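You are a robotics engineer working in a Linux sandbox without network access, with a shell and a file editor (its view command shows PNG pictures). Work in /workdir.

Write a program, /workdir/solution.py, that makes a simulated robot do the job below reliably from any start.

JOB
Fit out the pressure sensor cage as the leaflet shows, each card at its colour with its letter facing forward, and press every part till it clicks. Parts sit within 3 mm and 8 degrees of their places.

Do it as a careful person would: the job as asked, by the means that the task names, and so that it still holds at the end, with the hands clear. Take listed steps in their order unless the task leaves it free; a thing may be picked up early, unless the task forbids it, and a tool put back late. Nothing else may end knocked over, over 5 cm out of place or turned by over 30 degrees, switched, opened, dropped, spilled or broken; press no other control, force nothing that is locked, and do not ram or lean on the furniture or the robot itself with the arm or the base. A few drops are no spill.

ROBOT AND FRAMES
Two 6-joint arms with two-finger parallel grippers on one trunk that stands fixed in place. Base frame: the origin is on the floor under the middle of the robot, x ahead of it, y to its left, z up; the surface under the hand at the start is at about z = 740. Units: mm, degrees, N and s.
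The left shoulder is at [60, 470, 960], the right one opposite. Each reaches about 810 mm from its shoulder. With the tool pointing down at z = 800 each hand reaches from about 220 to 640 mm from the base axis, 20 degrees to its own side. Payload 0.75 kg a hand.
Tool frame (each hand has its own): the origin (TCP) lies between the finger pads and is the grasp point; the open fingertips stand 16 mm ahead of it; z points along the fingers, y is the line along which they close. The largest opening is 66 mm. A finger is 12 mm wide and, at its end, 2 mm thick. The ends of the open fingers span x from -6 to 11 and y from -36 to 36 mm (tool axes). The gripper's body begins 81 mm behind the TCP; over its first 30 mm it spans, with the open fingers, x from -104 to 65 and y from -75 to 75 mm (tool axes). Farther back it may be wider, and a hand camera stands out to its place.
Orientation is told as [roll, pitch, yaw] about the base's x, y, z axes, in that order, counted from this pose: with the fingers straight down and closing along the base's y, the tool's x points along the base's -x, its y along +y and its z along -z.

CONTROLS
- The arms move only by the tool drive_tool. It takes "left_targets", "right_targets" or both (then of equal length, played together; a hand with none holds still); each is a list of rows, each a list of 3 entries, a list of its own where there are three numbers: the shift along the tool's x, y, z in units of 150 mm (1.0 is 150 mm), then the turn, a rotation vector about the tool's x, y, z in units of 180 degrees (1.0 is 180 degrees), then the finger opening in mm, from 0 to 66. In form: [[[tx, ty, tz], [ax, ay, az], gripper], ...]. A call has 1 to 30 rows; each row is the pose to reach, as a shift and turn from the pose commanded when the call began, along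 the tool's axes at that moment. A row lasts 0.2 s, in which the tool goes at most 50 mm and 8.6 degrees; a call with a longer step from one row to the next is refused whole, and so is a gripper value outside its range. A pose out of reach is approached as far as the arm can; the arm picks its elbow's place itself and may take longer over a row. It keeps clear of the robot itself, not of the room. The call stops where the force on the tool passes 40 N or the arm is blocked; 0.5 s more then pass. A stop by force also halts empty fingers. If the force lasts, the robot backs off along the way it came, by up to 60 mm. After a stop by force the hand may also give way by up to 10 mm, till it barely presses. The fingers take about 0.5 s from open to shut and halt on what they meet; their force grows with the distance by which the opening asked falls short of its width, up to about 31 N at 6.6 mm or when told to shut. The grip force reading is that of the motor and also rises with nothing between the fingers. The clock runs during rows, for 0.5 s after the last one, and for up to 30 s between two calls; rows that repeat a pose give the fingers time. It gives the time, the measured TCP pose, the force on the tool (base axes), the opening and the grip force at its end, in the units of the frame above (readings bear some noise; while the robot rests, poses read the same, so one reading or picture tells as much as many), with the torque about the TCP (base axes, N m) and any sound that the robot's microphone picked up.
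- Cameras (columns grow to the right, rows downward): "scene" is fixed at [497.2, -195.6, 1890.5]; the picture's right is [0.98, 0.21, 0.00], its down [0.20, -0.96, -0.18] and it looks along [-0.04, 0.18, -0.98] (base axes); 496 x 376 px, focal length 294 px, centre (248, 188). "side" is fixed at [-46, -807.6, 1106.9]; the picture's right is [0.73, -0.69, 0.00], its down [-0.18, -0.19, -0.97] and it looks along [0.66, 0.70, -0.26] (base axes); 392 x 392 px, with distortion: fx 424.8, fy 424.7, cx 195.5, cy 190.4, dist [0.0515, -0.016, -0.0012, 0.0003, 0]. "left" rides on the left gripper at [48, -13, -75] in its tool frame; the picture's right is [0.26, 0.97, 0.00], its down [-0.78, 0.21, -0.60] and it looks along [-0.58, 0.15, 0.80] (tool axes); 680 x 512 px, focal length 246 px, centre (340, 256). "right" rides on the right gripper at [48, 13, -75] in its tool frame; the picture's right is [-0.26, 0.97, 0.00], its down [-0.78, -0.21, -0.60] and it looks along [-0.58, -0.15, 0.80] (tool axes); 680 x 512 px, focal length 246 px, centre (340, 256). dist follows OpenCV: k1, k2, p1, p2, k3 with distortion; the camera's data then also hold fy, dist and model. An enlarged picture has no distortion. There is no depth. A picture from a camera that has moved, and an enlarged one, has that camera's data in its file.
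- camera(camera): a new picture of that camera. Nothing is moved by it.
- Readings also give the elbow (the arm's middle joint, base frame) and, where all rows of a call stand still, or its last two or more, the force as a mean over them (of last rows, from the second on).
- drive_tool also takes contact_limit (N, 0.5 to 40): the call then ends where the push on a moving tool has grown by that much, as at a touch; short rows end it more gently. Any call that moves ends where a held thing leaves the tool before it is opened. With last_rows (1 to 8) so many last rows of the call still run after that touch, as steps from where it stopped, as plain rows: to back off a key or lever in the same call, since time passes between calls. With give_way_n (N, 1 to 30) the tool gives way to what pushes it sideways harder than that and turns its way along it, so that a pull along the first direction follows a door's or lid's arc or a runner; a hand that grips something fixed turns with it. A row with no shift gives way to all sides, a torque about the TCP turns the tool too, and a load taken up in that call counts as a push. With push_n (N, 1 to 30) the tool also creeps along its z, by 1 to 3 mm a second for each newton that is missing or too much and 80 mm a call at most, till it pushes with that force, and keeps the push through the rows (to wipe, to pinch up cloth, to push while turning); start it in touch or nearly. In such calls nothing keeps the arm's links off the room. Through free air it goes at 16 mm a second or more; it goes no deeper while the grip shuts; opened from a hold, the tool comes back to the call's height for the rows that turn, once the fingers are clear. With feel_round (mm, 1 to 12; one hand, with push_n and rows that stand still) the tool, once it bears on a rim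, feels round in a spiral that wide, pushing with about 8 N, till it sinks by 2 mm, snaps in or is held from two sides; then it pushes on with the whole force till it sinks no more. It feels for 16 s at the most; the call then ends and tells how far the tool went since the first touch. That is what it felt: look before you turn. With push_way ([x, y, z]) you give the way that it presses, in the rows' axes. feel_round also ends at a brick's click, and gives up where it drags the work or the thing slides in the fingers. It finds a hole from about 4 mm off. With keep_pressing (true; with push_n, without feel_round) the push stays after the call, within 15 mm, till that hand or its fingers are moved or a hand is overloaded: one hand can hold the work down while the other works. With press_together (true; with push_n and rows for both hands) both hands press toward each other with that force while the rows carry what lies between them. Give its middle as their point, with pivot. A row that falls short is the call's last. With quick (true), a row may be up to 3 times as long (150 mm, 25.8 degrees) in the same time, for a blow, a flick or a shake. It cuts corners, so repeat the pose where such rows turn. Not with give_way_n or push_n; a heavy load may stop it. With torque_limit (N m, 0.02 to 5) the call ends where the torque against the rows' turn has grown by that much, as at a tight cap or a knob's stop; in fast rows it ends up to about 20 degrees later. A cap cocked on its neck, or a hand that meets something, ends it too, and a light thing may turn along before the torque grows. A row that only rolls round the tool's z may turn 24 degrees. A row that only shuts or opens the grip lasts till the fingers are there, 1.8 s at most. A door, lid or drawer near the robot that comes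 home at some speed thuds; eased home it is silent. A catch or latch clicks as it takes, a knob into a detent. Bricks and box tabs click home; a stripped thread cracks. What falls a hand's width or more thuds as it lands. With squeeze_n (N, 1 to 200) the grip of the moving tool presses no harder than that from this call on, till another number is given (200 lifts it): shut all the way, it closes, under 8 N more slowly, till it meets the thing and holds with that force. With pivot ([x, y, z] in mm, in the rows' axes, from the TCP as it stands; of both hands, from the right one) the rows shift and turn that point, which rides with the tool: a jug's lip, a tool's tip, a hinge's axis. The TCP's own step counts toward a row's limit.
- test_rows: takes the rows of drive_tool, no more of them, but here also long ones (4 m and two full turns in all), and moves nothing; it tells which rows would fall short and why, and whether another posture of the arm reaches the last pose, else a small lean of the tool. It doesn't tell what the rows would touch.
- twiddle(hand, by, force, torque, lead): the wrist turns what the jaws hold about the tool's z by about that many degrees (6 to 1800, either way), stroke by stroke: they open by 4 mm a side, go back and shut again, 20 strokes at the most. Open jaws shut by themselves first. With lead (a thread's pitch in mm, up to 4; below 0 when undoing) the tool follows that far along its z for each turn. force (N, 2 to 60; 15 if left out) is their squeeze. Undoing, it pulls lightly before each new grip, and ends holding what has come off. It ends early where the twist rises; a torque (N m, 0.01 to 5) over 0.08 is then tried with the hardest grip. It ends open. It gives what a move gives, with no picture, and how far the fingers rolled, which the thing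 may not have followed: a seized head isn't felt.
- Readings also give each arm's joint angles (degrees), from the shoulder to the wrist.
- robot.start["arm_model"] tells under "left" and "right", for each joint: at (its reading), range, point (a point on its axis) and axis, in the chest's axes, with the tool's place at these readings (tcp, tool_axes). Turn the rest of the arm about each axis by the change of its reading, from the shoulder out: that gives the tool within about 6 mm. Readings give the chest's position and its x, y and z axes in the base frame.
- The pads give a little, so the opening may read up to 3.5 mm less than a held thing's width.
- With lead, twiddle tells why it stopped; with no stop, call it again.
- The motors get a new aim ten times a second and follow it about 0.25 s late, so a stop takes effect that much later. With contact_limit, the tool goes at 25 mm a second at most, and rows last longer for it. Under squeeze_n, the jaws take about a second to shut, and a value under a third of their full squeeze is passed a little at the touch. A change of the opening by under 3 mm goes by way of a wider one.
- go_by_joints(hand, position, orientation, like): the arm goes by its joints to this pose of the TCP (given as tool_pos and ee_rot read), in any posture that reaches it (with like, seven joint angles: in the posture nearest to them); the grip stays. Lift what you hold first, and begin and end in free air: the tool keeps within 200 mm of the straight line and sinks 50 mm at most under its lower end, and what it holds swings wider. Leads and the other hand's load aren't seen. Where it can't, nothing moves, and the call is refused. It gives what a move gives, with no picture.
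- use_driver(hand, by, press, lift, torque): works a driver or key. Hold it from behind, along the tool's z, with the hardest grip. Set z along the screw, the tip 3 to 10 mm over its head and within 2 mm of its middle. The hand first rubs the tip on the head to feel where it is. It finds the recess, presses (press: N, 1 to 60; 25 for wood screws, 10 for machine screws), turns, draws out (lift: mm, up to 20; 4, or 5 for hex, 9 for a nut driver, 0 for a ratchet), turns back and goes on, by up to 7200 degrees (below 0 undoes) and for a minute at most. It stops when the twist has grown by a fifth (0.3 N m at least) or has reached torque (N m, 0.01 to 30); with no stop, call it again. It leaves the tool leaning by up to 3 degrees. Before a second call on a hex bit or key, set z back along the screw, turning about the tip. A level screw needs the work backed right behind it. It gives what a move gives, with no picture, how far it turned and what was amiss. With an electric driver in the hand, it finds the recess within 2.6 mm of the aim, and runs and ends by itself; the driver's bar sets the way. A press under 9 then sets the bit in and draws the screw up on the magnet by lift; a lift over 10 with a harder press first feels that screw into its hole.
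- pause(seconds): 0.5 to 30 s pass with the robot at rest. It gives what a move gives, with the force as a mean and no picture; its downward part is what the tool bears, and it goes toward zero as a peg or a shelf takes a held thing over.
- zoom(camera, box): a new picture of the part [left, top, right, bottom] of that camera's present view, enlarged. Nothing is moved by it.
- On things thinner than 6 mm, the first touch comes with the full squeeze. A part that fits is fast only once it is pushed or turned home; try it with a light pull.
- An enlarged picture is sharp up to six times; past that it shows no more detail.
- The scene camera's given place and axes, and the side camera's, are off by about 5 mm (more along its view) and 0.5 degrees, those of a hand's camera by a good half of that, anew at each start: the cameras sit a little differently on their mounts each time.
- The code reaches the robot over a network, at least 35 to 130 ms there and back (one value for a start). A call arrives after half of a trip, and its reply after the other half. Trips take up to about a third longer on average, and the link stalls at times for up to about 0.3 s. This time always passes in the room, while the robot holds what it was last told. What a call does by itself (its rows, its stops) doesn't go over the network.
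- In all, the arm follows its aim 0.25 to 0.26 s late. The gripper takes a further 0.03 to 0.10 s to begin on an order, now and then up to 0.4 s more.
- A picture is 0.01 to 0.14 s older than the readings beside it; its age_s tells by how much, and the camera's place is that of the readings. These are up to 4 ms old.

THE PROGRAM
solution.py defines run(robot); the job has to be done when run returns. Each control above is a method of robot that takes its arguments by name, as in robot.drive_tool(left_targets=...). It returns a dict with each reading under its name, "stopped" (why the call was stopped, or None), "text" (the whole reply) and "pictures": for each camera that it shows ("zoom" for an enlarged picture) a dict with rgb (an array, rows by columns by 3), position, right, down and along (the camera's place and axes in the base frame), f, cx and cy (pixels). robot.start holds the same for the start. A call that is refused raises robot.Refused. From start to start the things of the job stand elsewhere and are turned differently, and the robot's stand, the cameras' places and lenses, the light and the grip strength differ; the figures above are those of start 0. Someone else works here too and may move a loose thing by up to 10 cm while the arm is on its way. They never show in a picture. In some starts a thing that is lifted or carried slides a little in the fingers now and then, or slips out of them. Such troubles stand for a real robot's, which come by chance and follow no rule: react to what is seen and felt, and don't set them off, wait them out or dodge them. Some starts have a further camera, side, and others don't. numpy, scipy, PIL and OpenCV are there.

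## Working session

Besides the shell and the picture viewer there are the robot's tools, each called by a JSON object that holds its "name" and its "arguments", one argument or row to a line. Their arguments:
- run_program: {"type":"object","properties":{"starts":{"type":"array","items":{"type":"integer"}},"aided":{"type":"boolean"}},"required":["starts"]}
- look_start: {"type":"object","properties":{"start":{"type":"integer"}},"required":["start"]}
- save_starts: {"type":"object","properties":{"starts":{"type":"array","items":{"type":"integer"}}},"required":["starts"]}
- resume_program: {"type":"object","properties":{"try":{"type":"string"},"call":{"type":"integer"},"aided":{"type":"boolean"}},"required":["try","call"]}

Start 0 reads:
time_s: 0.0
left_tool_pos: [319.1, 151.4, 1028.1]
left_ee_rot: [1.0, 0.9, -0.2]
left_wrist_force: [0.1, -0.1, -0.7]
left_torque: [0.02, -0.05, -0.04]
left_gripper_width: 66.3
left_finger_force: 0.1
left_joint angles: [50.8, 11.0, 0.0, 81.9, 0.1, 88.4, 50.6]
left_elbow: [131.7, 380.8, 1243.4]
right_tool_pos: [310.3, -169.7, 1066.5]
right_ee_rot: [-0.9, 0.7, 0.3]
right_wrist_force: [-0.2, -0.9, -0.5]
right_torque: [0.01, -0.01, 0.03]
right_gripper_width: 66.1
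right_finger_force: 0.0
right_joint angles: [50.2, 6.9, 0.0, 80.1, 0.0, 94.2, 49.9]
right_elbow: [120.1, -399.4, 1253.2]
chest position: [-0.1, 0.1, 959.8]
chest axes: [[1.0, 0.0004, 0.0], [-0.0004, 1.0, 0.0], [0.0, 0.0, 1.0]]
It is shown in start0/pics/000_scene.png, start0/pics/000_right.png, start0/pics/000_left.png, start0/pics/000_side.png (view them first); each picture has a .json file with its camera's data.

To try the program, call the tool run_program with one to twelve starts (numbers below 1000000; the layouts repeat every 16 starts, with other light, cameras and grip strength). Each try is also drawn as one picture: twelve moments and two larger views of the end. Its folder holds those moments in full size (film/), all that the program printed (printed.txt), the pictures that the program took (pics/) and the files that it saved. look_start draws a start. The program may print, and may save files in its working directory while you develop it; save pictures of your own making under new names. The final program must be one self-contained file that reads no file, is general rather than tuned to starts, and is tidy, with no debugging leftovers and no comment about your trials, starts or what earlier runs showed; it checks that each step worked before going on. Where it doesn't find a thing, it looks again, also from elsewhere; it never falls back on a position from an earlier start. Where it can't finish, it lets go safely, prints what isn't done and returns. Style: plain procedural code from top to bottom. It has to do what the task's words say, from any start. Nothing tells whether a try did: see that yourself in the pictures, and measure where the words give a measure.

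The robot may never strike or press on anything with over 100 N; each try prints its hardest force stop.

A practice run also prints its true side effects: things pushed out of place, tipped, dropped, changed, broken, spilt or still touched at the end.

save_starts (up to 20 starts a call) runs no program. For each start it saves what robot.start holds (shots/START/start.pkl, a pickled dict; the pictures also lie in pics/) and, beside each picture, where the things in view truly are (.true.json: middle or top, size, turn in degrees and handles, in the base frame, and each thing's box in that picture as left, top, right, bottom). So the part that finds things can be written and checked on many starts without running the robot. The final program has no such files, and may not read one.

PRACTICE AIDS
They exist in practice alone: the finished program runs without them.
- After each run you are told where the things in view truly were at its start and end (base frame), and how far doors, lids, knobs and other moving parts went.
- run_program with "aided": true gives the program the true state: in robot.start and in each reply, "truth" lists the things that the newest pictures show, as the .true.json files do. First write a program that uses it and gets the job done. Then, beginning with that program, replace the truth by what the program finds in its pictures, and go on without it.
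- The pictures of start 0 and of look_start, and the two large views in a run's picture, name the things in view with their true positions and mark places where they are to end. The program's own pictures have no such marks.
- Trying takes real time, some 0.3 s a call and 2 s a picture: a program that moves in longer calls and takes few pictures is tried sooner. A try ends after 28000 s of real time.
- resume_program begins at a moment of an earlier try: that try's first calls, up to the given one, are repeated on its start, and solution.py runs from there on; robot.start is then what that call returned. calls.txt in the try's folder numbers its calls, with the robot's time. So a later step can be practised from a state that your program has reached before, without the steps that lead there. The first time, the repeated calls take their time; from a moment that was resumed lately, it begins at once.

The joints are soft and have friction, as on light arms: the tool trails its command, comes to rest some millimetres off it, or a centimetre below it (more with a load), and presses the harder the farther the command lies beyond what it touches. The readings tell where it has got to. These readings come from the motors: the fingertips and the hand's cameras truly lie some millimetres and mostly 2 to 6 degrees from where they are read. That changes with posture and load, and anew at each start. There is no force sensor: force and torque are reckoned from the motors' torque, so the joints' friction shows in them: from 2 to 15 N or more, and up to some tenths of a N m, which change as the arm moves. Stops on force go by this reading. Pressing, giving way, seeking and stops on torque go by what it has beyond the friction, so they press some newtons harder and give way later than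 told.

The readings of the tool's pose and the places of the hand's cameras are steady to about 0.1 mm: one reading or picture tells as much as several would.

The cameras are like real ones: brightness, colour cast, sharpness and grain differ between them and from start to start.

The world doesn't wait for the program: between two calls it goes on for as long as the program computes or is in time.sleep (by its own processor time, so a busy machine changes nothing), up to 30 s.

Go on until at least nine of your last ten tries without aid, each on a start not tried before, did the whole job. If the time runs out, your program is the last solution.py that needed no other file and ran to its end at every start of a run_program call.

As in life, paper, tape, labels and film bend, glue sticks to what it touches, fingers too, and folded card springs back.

```bash
cd /workdir; ls -laR . | head -50; cat start0/pics/*.json; nproc; free -g; python3 -V; python3 -c "import cv2, scipy, numpy; print(cv2.__version__, scipy.__version__, numpy.__version__)"; pip list 2>/dev/null
```

```text
.:
total 16
drwxr-xr-x  4 agent agent 4096 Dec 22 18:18 .
drwxr-xr-x 22 root  root  4096 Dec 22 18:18 ..
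drwxr-xr-x  2 agent agent 4096 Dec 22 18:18 pics
drwxr-xr-x  3 agent agent 4096 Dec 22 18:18 start0

./pics:
total 8
drwxr-xr-x 2 agent agent 4096 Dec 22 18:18 .
drwxr-xr-x 4 agent agent 4096 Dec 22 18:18 ..

./start0:
total 12
drwxr-xr-x 3 agent agent 4096 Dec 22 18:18 .
drwxr-xr-x 4 agent agent 4096 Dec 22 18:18 ..
drwxr-xr-x 2 agent agent 4096 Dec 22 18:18 pics

./start0/pics:
total 1256
drwxr-xr-x 2 agent agent   4096 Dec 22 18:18 .
drwxr-xr-x 3 agent agent   4096 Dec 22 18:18 ..
-rw-r--r-- 1 agent agent    195 Jan  1  1970 000_left.json
-rw-r--r-- 1 agent agent 400877 Jan  1  1970 000_left.png
-rw-r--r-- 1 agent agent    199 Jan  1  1970 000_right.json
-rw-r--r-- 1 agent agent 390122 Jan  1  1970 000_right.png
-rw-r--r-- 1 agent agent    195 Jan  1  1970 000_scene.json
-rw-r--r-- 1 agent agent 254439 Jan  1  1970 000_scene.png
-rw-r--r-- 1 agent agent    274 Jan  1  1970 000_side.json
-rw-r--r-- 1 agent agent 206453 Jan  1  1970 000_side.png
{"position": [270.0, 137.4, 1102.8], "right": [-0.2521, 0.9674, 0.0215], "down": [0.7854, 0.1916, 0.5887], "along": [0.5654, 0.1653, -0.808], "f": 246.3, "cx": 340.0, "cy": 256.0, "age_s": 0.047}{"position": [264.2, -155.9, 1140.9], "right": [0.2516, 0.9677, -0.0168], "down": [0.7843, -0.1936, 0.5895], "along": [0.5671, -0.1615, -0.8076], "f": 246.3, "cx": 340.0, "cy": 256.0, "age_s": 0.047}{"position": [497.2, -195.6, 1890.5], "right": [0.978, 0.2085, 0.0], "down": [0.2049, -0.9615, -0.1828], "along": [-0.0381, 0.1788, -0.9831], "f": 294.2, "cx": 248.0, "cy": 188.0, "age_s": 0.072}{"position": [-46.0, -807.6, 1106.9], "right": [0.7269, -0.6867, 0.0], "down": [-0.1758, -0.1861, -0.9667], "along": [0.6638, 0.7027, -0.256], "f": 424.8, "cx": 195.5, "cy": 190.4, "fy": 424.7, "dist": [0.0515, -0.016, -0.0012, 0.0003, 0], "model": "radial",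 "age_s": 0.052}2
               total        used        free      shared  buff/cache   available
Mem:               3           0           3           0           0           3
Swap:              0           0           0
Python 3.13.15
4.12.0 1.16.1 2.3.5
```

View /workdir/start0/pics/000_scene.png

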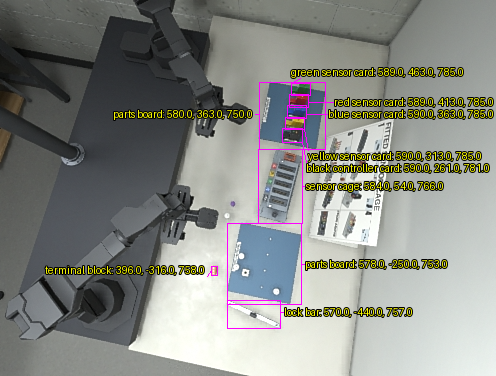

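View /workdir/start0/pics/000_right.png

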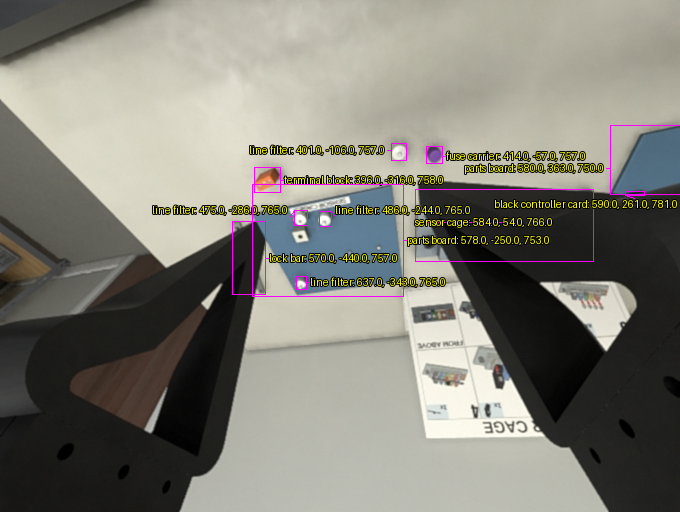

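View /workdir/start0/pics/000_left.png

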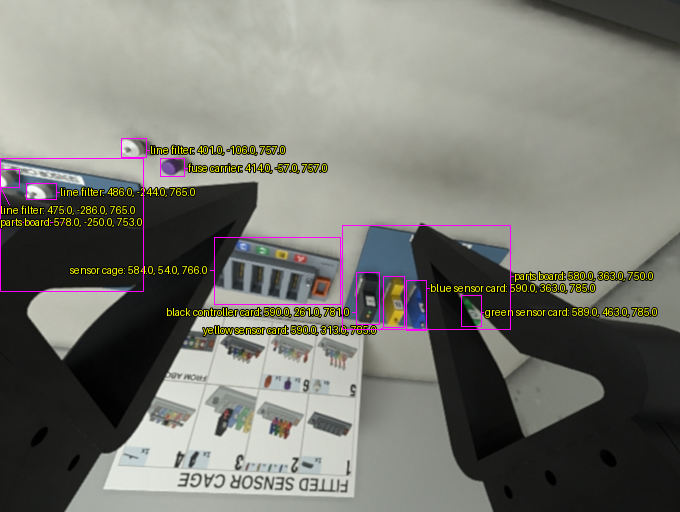

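View /workdir/start0/pics/000_side.png

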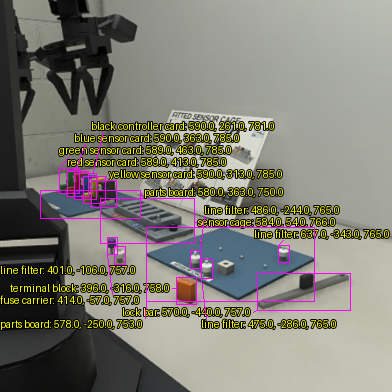

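{"name": "save_starts", "arguments": {
  "starts": [0,1,2,3,4,5,6,7,8,9,10,11,12,13,14,15]
}}

```text
shots/0: start.pkl, pics/000_scene.true.json, pics/000_right.true.json, pics/000_left.true.json, pics/000_side.true.json
shots/1: start.pkl, pics/000_scene.true.json, pics/000_right.true.json, pics/000_left.true.json, pics/000_side.true.json
shots/2: start.pkl, pics/000_scene.true.json, pics/000_right.true.json, pics/000_left.true.json, pics/000_side.true.json
shots/3: start.pkl, pics/000_scene.true.json, pics/000_right.true.json, pics/000_left.true.json, pics/000_side.true.json
shots/4: start.pkl, pics/000_scene.true.json, pics/000_right.true.json, pics/000_left.true.json, pics/000_side.true.json
shots/5: start.pkl, pics/000_scene.true.json, pics/000_right.true.json, pics/000_left.true.json, pics/000_side.true.json
shots/6: start.pkl, pics/000_scene.true.json, pics/000_right.true.json, pics/000_left.true.json, pics/000_side.true.json
shots/7: start.pkl, pics/000_scene.true.json, pics/000_right.true.json, pics/000_left.true.json, pics/000_side.true.json
shots/8: start.pkl, pics/000_scene.true.json, pics/000_right.true.json, pics/000_left.true.json, pics/000_side.true.json
shots/9: start.pkl, pics/000_scene.true.json, pics/000_right.true.json, pics/000_left.true.json, pics/000_side.true.json
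shots/10: start.pkl, pics/000_scene.true.json, pics/000_right.true.json, pics/000_left.true.json, pics/000_side.true.json
shots/11: start.pkl, pics/000_scene.true.json, pics/000_right.true.json, pics/000_left.true.json, pics/000_side.true.json
shots/12: start.pkl, pics/000_scene.true.json, pics/000_right.true.json, pics/000_left.true.json, pics/000_side.true.json
shots/13: start.pkl, pics/000_scene.true.json, pics/000_right.true.json, pics/000_left.true.json, pics/000_side.true.json
shots/14: start.pkl, pics/000_scene.true.json, pics/000_right.true.json, pics/000_left.true.json, pics/000_side.true.json
shots/15: start.pkl, pics/000_scene.true.json, pics/000_right.true.json, pics/000_left.true.json, pics/000_side.true.json
```

```bash
cd /workdir; cat > solution.py <<'E'
import numpy as np
from PIL import Image
def run(robot):
    s=robot.start
    print({k:(v if k not in('pictures',) else list(v)) for k,v in s.items()})
    print([m for m in dir(robot) if not m.startswith('_')])
    r=robot.zoom(camera='left',box=[100,300,380,510])
    print(r['text'])
    print({k:v for k,v in r['pictures']['zoom'].items() if k!='rgb'}, r['pictures']['zoom']['rgb'].shape)
    r=robot.zoom(camera='left',box=[210,220,350,320])
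    r=robot.zoom(camera='left',box=[340,220,520,340])
    r=robot.zoom(camera='right',box=[220,130,460,310])
    r=robot.zoom(camera='scene',box=[300,110,400,250])
    r=robot.zoom(camera='scene',box=[240,140,330,230])
    r=robot.zoom(camera='scene',box=[240,70,340,160])
    r=robot.zoom(camera='scene',box=[200,210,320,330])
    r=robot.zoom(camera='side',box=[140,100,280,220])
    print({k:v for k,v in r['pictures']['zoom'].items() if k!='rgb'}, r['pictures']['zoom']['rgb'].shape)
E
```

```text
(no output)
```

{"name": "run_program", "arguments": {
  "starts": [0],
  "aided": true
}}

```text
start 0: the program ran to its end; ended at 1 s after 9 calls; force stops 0; side effects: none; picture: runs/002_start0/film.png
truly, at the start (base frame, mm): sensor cage middle [584.0, 54.0, 766.0], turned -94.0 degrees; red sensor card middle [589.0, 413.0, 785.0], turned -90.0 degrees; yellow sensor card middle [590.0, 313.0, 785.0], turned -90.0 degrees; green sensor card middle [589.0, 463.0, 785.0], turned -90.0 degrees; blue sensor card middle [590.0, 363.0, 785.0], turned -90.0 degrees; black controller card middle [590.0, 261.0, 781.0], turned -90.0 degrees; lock bar middle [570.0, -440.0, 757.0], turned -12.0 degrees; line filter middle [401.0, -106.0, 757.0], turned 124.0 degrees; line filter middle [637.0, -343.0, 765.0], turned 154.0 degrees; line filter middle [475.0, -286.0, 765.0], turned -78.0 degrees; line filter middle [486.0, -244.0, 765.0], turned -40.0 degrees; terminal block middle [396.0, -316.0, 758.0], turned -170.0 degrees; fuse carrier middle [414.0, -57.0, 757.0], turned -111.0 degrees; parts board middle [578.0, -250.0, 753.0], turned -90.0 degrees; parts board middle [580.0, 363.0, 750.0], turned -90.0 degrees
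truly, at the end (base frame, mm): sensor cage middle [584.0, 54.0, 766.0], turned -94.0 degrees; red sensor card middle [589.0, 413.0, 785.0], turned -90.0 degrees; yellow sensor card middle [590.0, 313.0, 785.0], turned -90.0 degrees; green sensor card middle [589.0, 463.0, 785.0], turned -90.0 degrees; blue sensor card middle [590.0, 363.0, 785.0], turned -90.0 degrees; black controller card middle [590.0, 261.0, 781.0], turned -90.0 degrees; lock bar middle [570.0, -440.0, 757.0], turned -12.0 degrees; line filter middle [401.0, -106.0, 757.0], turned 124.0 degrees; line filter middle [637.0, -343.0, 765.0], turned 154.0 degrees; line filter middle [475.0, -286.0, 765.0], turned -78.0 degrees; line filter middle [486.0, -244.0, 765.0], turned -40.0 degrees; terminal block middle [396.0, -316.0, 758.0], turned -170.0 degrees; fuse carrier middle [414.0, -57.0, 757.0], turned -111.0 degrees; parts board middle [578.0, -250.0, 753.0], turned -90.0 degrees; parts board middle [580.0, 363.0, 750.0], turned -90.0 degrees
p_z': [740.0, 776.0]}, {'name': 'fuse carrier', 'centre': [414.0, -57.0, 757.0], 'size': [19.0, 19.0, 34.0], 'yaw': -111.0, 'tilt': 0, 'foot_top_z': [740.0, 774.0]}, {'name': 'parts board', 'centre': [578.0, -250.0, 753.0], 'size': [260.0, 240.0, 26.0], 'yaw': -90.0, 'tilt': 0, 'foot_top_z': [740.0, 766.0]}, {'name': 'parts board', 'centre': [580.0, 363.0, 750.0], 'size': [260.0, 240.0, 20.0], 'yaw': -90.0, 'tilt': 0, 'foot_top_z': [740.0, 760.0]}], 'pictures': ['scene', 'right', 'left', 'side'], 'arm_model': {'left': {'at': [50.83, 10.97, 0.0, 81.94, 0.08, 88.41, 50.6], 'range': [[-175.0, 175.0], [-104.0, 70.0], [0.0, 0.0], [2.0, 178.0], [-175.0, 175.0], [-105.0, 126.0], [-175.0, 175.0]], 'point': [[60.0, 470.0, -48.0], [60.0, 470.0, 0.0], [60.0, 470.0,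 0.0], [133.0, 380.4, 283.2], [259.2, 225.6, 273.0], [322.2, 148.1, 267.9], [320.6, 149.9, 163.2]], 'axis': [[0.0, 0.0, -1.0], [0.7753, 0.6316, 0.0], [0.0, 0.0, 0.0], [0.7753, 0.6316, 0.0], [-0.6308, 0.7743, 0.0508], [0.7752, 0.6317, -0.0013], [0.0156, -0.017, 0.9997]], 'slides': [False, False, False, False, False, False, False], 'tcp': [319.2, 151.5, 68.2], 'tool_axes': [[-0.9999, 0.0031, 0.0148], [0.0033, 0.9999, 0.0169], [-0.0148, 0.017, -0.9997]]}, 'right': {'at': [50.18, 6.94, 0.0, 80.1, 0.03, 94.15, 49.85], 'range': [[-175.0, 175.0], [-104.0, 70.0], [0.0, 0.0], [2.0, 178.0], [-175.0, 175.0], [-105.0, 126.0], [-175.0, 175.0]], 'point': [[60.0, -470.0, -48.1], [60.0, -470.0, 0.0], [60.0, -470.0, 0.0], [121.1, -396.8, 290.6], [249.0, -243.4, 301.0], [312.9, -166.7, 306.2], [311.5, -168.3, 201.4]], 'axis': [[0.0, 0.0, 1.0], [-0.768, 0.6404, 0.0], [0.0, 0.0, 0.0], [-0.768, 0.6404, 0.0], [0.6396, 0.767, 0.0518], [-0.768, 0.6404, 0.0005], [-0.0136, -0.0155, -0.9998]], 'slides': [False, False, False, False, False, False, False], 'tcp': [310.3, -169.8, 106.5], 'tool_axes': [[-0.9999, -0.0048, 0.0128], [-0.005, 0.9999, -0.0155], [-0.0128, -0.0155, -0.9998]]}}}
['Refused', 'start']
2.43 times; it has an f, cx and cy of its own
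{'position': array([ 270.1,  137.3, 1102.8]), 'right': array([-0.2518,  0.9675,  0.0215]), 'down': array([0.7854, 0.1913, 0.5887]), 'along': array([ 0.5655,  0.1651, -0.808 ]), 'f': 598.1, 'cx': 582.9, 'cy': -105.9, 'age_s': 0.036} (512, 680, 3)
{'position': array([ -46. , -807.6, 1106.9]), 'right': array([ 0.7269, -0.6867,  0.    ]), 'down': array([-0.1758, -0.1861, -0.9667]), 'along': array([ 0.6638,  0.7027, -0.256 ]), 'f': 1191.4, 'cx': 155.5, 'cy': 280.7, 'age_s': 0.11} (392, 392, 3)
```

```bash
cd /workdir; ls -R runs/002_start0; cat runs/002_start0/printed.txt | head -c 7000; cat runs/002_start0/calls.txt; cat shots/0/pics/000_left.true.json
```

```text
runs/002_start0:
calls.txt
film
film.png
pics
printed.txt
solution.py

runs/002_start0/film:
00_0s.png
01_0s.png
02_0s.png
03_0s.png
04_0s.png
05_0s.png
06_1s.png
07_1s.png
08_1s.png
09_1s.png
10_1s.png
11_1s.png

runs/002_start0/pics:
000_left.json
000_left.png
000_right.json
000_right.png
000_scene.json
000_scene.png
000_side.json
000_side.png
001_zoom.json
001_zoom.png
002_zoom.json
002_zoom.png
003_zoom.json
003_zoom.png
004_zoom.json
004_zoom.png
005_zoom.json
005_zoom.png
006_zoom.json
006_zoom.png
007_zoom.json
007_zoom.png
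008_zoom.json
008_zoom.png
009_zoom.json
009_zoom.png
{'stopped': None, 'text': 'time_s: 0.0\nleft_tool_pos: [319.1, 151.4, 1028.1]\nleft_ee_rot: [1.0, 0.9, -0.2]\nleft_wrist_force: [0.1, -0.1, -0.7]\nleft_torque: [0.02, -0.05, -0.04]\nleft_gripper_width: 66.3\nleft_finger_force: 0.1\nleft_joint angles: [50.8, 11.0, 0.0, 81.9, 0.1, 88.4, 50.6]\nleft_elbow: [131.7, 380.8, 1243.4]\nright_tool_pos: [310.3, -169.7, 1066.5]\nright_ee_rot: [-0.9, 0.7, 0.3]\nright_wrist_force: [-0.2, -0.9, -0.5]\nright_torque: [0.01, -0.01, 0.03]\nright_gripper_width: 66.1\nright_finger_force: 0.0\nright_joint angles: [50.2, 6.9, 0.0, 80.1, 0.0, 94.2, 49.9]\nright_elbow: [120.1, -399.4, 1253.2]\nchest position: [-0.1, 0.1, 959.8]\nchest axes: [[1.0, 0.0004, 0.0], [-0.0004, 1.0, 0.0], [0.0, 0.0, 1.0]]', 'time_s': 0.0, 'left_tool_pos': [319.1, 151.4, 1028.1], 'left_ee_rot': [1.0, 0.9, -0.2], 'left_wrist_force': [0.1, -0.1, -0.7], 'left_torque': [0.02, -0.05, -0.04], 'left_gripper_width': 66.3, 'left_finger_force': 0.1, 'left_joint angles': [50.8, 11.0, 0.0, 81.9, 0.1, 88.4, 50.6], 'left_elbow': [131.7, 380.8, 1243.4], 'right_tool_pos': [310.3, -169.7, 1066.5], 'right_ee_rot': [-0.9, 0.7, 0.3], 'right_wrist_force': [-0.2, -0.9, -0.5], 'right_torque': [0.01, -0.01, 0.03], 'right_gripper_width': 66.1, 'right_finger_force': 0.0, 'right_joint angles': [50.2, 6.9, 0.0, 80.1, 0.0, 94.2, 49.9], 'right_elbow': [120.1, -399.4, 1253.2], 'chest position': [-0.1, 0.1, 959.8], 'chest axes': [[1.0, 0.0004, 0.0], [-0.0004, 1.0, 0.0], [0.0, 0.0, 1.0]], 'truth': [{'name': 'sensor cage', 'centre': [584.0, 54.0, 766.0], 'size': [280.0, 113.0, 52.0], 'yaw': -94.0, 'tilt': 0, 'foot_top_z': [740.0, 792.0]}, {'name': 'red sensor card', 'centre': [589.0, 413.0, 785.0], 'size': [18.0, 68.0, 74.0], 'yaw': -90.0, 'tilt': 0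, 'foot_top_z': [748.0, 822.0]}, {'name': 'yellow sensor card', 'centre': [590.0, 313.0, 785.0], 'size': [18.0, 68.0, 74.0], 'yaw': -90.0, 'tilt': 0, 'foot_top_z': [748.0, 822.0]}, {'name': 'green sensor card', 'centre': [589.0, 463.0, 785.0], 'size': [18.0, 68.0, 74.0], 'yaw': -90.0, 'tilt': 0, 'foot_top_z': [748.0, 822.0]}, {'name': 'blue sensor card', 'centre': [590.0, 363.0, 785.0], 'size': [18.0, 68.0, 74.0], 'yaw': -90.0, 'tilt': 0, 'foot_top_z': [748.0, 822.0]}, {'name': 'black controller card', 'centre': [590.0, 261.0, 781.0], 'size': [26.0, 68.0, 66.0], 'yaw': -90.0, 'tilt': 0, 'foot_top_z': [748.0, 814.0]}, {'name': 'lock bar', 'centre': [570.0, -440.0, 757.0], 'size': [208.0, 14.0, 34.0], 'yaw': -12.0, 'tilt': 0, 'foot_top_z': [740.0, 774.0]}, {'name': 'line filter', 'centre': [401.0, -106.0, 757.0], 'size': [21.0, 21.0, 34.0], 'yaw': 124.0, 'tilt': 0, 'foot_top_z': [740.0, 774.0]}, {'name': 'line filter', 'centre': [637.0, -343.0, 765.0], 'size': [21.0, 21.0, 34.0], 'yaw': 154.0, 'tilt': 0, 'foot_top_z': [748.0, 782.0]}, {'name': 'line filter', 'centre': [475.0, -286.0, 765.0], 'size': [21.0, 21.0, 34.0], 'yaw': -78.0, 'tilt': 0, 'foot_top_z': [748.0, 782.0]}, {'name': 'line filter', 'centre': [486.0, -244.0, 765.0], 'size': [21.0, 21.0, 34.0], 'yaw': -40.0, 'tilt': 0, 'foot_top_z': [748.0, 782.0]}, {'name': 'terminal block', 'centre': [396.0, -316.0, 758.0], 'size': [16.0, 32.0, 36.0], 'yaw': -170.0, 'tilt': 0, 'foot_top_z': [740.0, 776.0]}, {'name': 'fuse carrier', 'centre': [414.0, -57.0, 757.0], 'size': [19.0, 19.0, 34.0], 'yaw': -111.0, 'tilt': 0, 'foot_top_z': [740.0, 774.0]}, {'name': 'parts board', 'centre': [578.0, -250.0, 753.0], 'size': [260.0, 240.0, 26.0], 'yaw': -90.0, 'tilt': 0, 'foot_top_z': [740.0, 766.0]}, {'name': 'parts board', 'centre': [580.0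, 363.0, 750.0], 'size': [260.0, 240.0, 20.0], 'yaw': -90.0, 'tilt': 0, 'foot_top_z': [740.0, 760.0]}], 'pictures': ['scene', 'right', 'left', 'side'], 'arm_model': {'left': {'at': [50.83, 10.97, 0.0, 81.94, 0.08, 88.41, 50.6], 'range': [[-175.0, 175.0], [-104.0, 70.0], [0.0, 0.0], [2.0, 178.0], [-175.0, 175.0], [-105.0, 126.0], [-175.0, 175.0]], 'point': [[60.0, 470.0, -48.0], [60.0, 470.0, 0.0], [60.0, 470.0, 0.0], [133.0, 380.4, 283.2], [259.2, 225.6, 273.0], [322.2, 148.1, 267.9], [320.6, 149.9, 163.2]], 'axis': [[0.0, 0.0, -1.0], [0.7753, 0.6316, 0.0], [0.0, 0.0, 0.0], [0.7753, 0.6316, 0.0], [-0.6308, 0.7743, 0.0508], [0.7752, 0.6317, -0.0013], [0.0156, -0.017, 0.9997]], 'slides': [False, False, False, False, False, False, False], 'tcp': [319.2, 151.5, 68.2], 'tool_axes': [[-0.9999, 0.0031, 0.0148], [0.0033, 0.9999, 0.0169], [-0.0148, 0.017, -0.9997]]}, 'right': {'at': [50.18, 6.94, 0.0, 80.1, 0.03, 94.15, 49.85], 'range': [[-175.0, 175.0], [-104.0, 70.0], [0.0, 0.0], [2.0, 178.0], [-175.0, 175.0], [-105.0, 126.0], [-175.0, 175.0]], 'point': [[60.0, -470.0, -48.1], [60.0, -470.0, 0.0], [60.0, -470.0, 0.0], [121.1, -396.8, 290.6], [249.0, -243.4, 301.0], [312.9, -166.7, 306.2], [311.5, -168.3, 201.4]], 'axis': [[0.0, 0.0, 1.0], [-0.768, 0.6404, 0.0], [0.0, 0.0, 0.0], [-0.768, 0.6404, 0.0], [0.6396, 0.767, 0.0518], [-0.768, 0.6404, 0.0005], [-0.0136, -0.0155, -0.9998]], 'slides': [False, False, False, False, False, False, False], 'tcp': [310.3, -169.8, 106.5], 'tool_axes': [[-0.9999, -0.0048, 0.0128], [-0.005, 0.9999, -0.0155], [-0.0128, -0.0155, -0.9998]]}}}
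['Refused', 'start']
2.43 times; it has an f, cx and cy of its own
{'position': array([ 270.1,  137.3, 1102.8]), 'right': array([-0.2518,  0.9675,  0.0215]), 'down': array([0.7854, 0.1913, 0.5887]), 'along': array([ 0.5655,  0.1651, -0.808 ]), 'f': 598.1, 'cx': 582.9, 'cy': -105.9, 'age_s': 0.036} (512, 680, 3)
{'position': array([ -46. , -807.6, 1106.9]), 'right': array([ 0.7269, -0.6867,  0.    ]), 'down': array([-0.1758, -0.1861, -0.9667]), 'along': array([ 0.6638,  0.7027, -0.256 ]), 'f': 1191.4, 'cx': 155.5, 'cy': 280.7, 'age_s': 0.11} (392, 392, 3)
1 0.1 s zoom
2 0.2 s zoom
3 0.3 s zoom
4 0.5 s zoom
5 0.6 s zoom
6 0.7 s zoom
7 0.8 s zoom
8 0.9 s zoom
9 1.1 s zoom
{"time_s": 0.0, "things": [{"name": "sensor cage", "centre": [584.0, 54.0, 766.0], "size": [280.0, 113.0, 52.0], "yaw": -94.0, "tilt": 0, "foot_top_z": [740.0, 792.0], "box": [214, 237, 340, 304]}, {"name": "red sensor card", "centre": [589.0, 413.0, 785.0], "size": [18.0, 68.0, 74.0], "yaw": -90.0, "tilt": 0, "foot_top_z": [748.0, 822.0]}, {"name": "yellow sensor card", "centre": [590.0, 313.0, 785.0], "size": [18.0, 68.0, 74.0], "yaw": -90.0, "tilt": 0, "foot_top_z": [748.0, 822.0], "box": [383, 276, 404, 327]}, {"name": "green sensor card", "centre": [589.0, 463.0, 785.0], "size": [18.0, 68.0, 74.0], "yaw": -90.0, "tilt": 0, "foot_top_z": [748.0, 822.0], "box": [461, 295, 481, 326]}, {"name": "blue sensor card", "centre": [590.0, 363.0, 785.0], "size": [18.0, 68.0, 74.0], "yaw": -90.0, "tilt": 0, "foot_top_z": [748.0, 822.0], "box": [406, 280, 426, 330]}, {"name": "black controller card", "centre": [590.0, 261.0, 781.0], "size": [26.0, 68.0, 66.0], "yaw": -90.0, "tilt": 0, "foot_top_z": [748.0, 814.0], "box": [356, 272, 379, 324]}, {"name": "lock bar", "centre": [570.0, -440.0, 757.0], "size": [208.0, 14.0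, 34.0], "yaw": -12.0, "tilt": 0, "foot_top_z": [740.0, 774.0]}, {"name": "line filter", "centre": [401.0, -106.0, 757.0], "size": [21.0, 21.0, 34.0], "yaw": 124.0, "tilt": 0, "foot_top_z": [740.0, 774.0], "box": [121, 138, 146, 157]}, {"name": "line filter", "centre": [637.0, -343.0, 765.0], "size": [21.0, 21.0, 34.0], "yaw": 154.0, "tilt": 0, "foot_top_z": [748.0, 782.0]}, {"name": "line filter", "centre": [475.0, -286.0, 765.0], "size": [21.0, 21.0, 34.0], "yaw": -78.0, "tilt": 0, "foot_top_z": [748.0, 782.0], "box": [0, 169, 19, 187]}, {"name": "line filter", "centre": [486.0, -244.0, 765.0], "size": [21.0, 21.0, 34.0], "yaw": -40.0, "tilt": 0, "foot_top_z": [748.0, 782.0], "box": [26, 183, 56, 199]}, {"name": "terminal block", "centre": [396.0, -316.0, 758.0], "size": [16.0, 32.0, 36.0], "yaw": -170.0, "tilt": 0, "foot_top_z": [740.0, 776.0]}, {"name": "fuse carrier", "centre": [414.0, -57.0, 757.0], "size": [19.0, 19.0, 34.0], "yaw": -111.0, "tilt": 0, "foot_top_z": [740.0, 774.0], "box": [160, 158, 184, 176]}, {"name": "parts board", "centre": [578.0, -250.0, 753.0], "size": [260.0, 240.0, 26.0], "yaw": -90.0, "tilt": 0, "foot_top_z": [740.0, 766.0], "box": [0, 158, 143, 291]}, {"name": "parts board", "centre": [580.0, 363.0, 750.0], "size": [260.0, 240.0, 20.0], "yaw": -90.0, "tilt": 0, "foot_top_z": [740.0, 760.0], "box": [342, 225, 510, 329]}]}
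```

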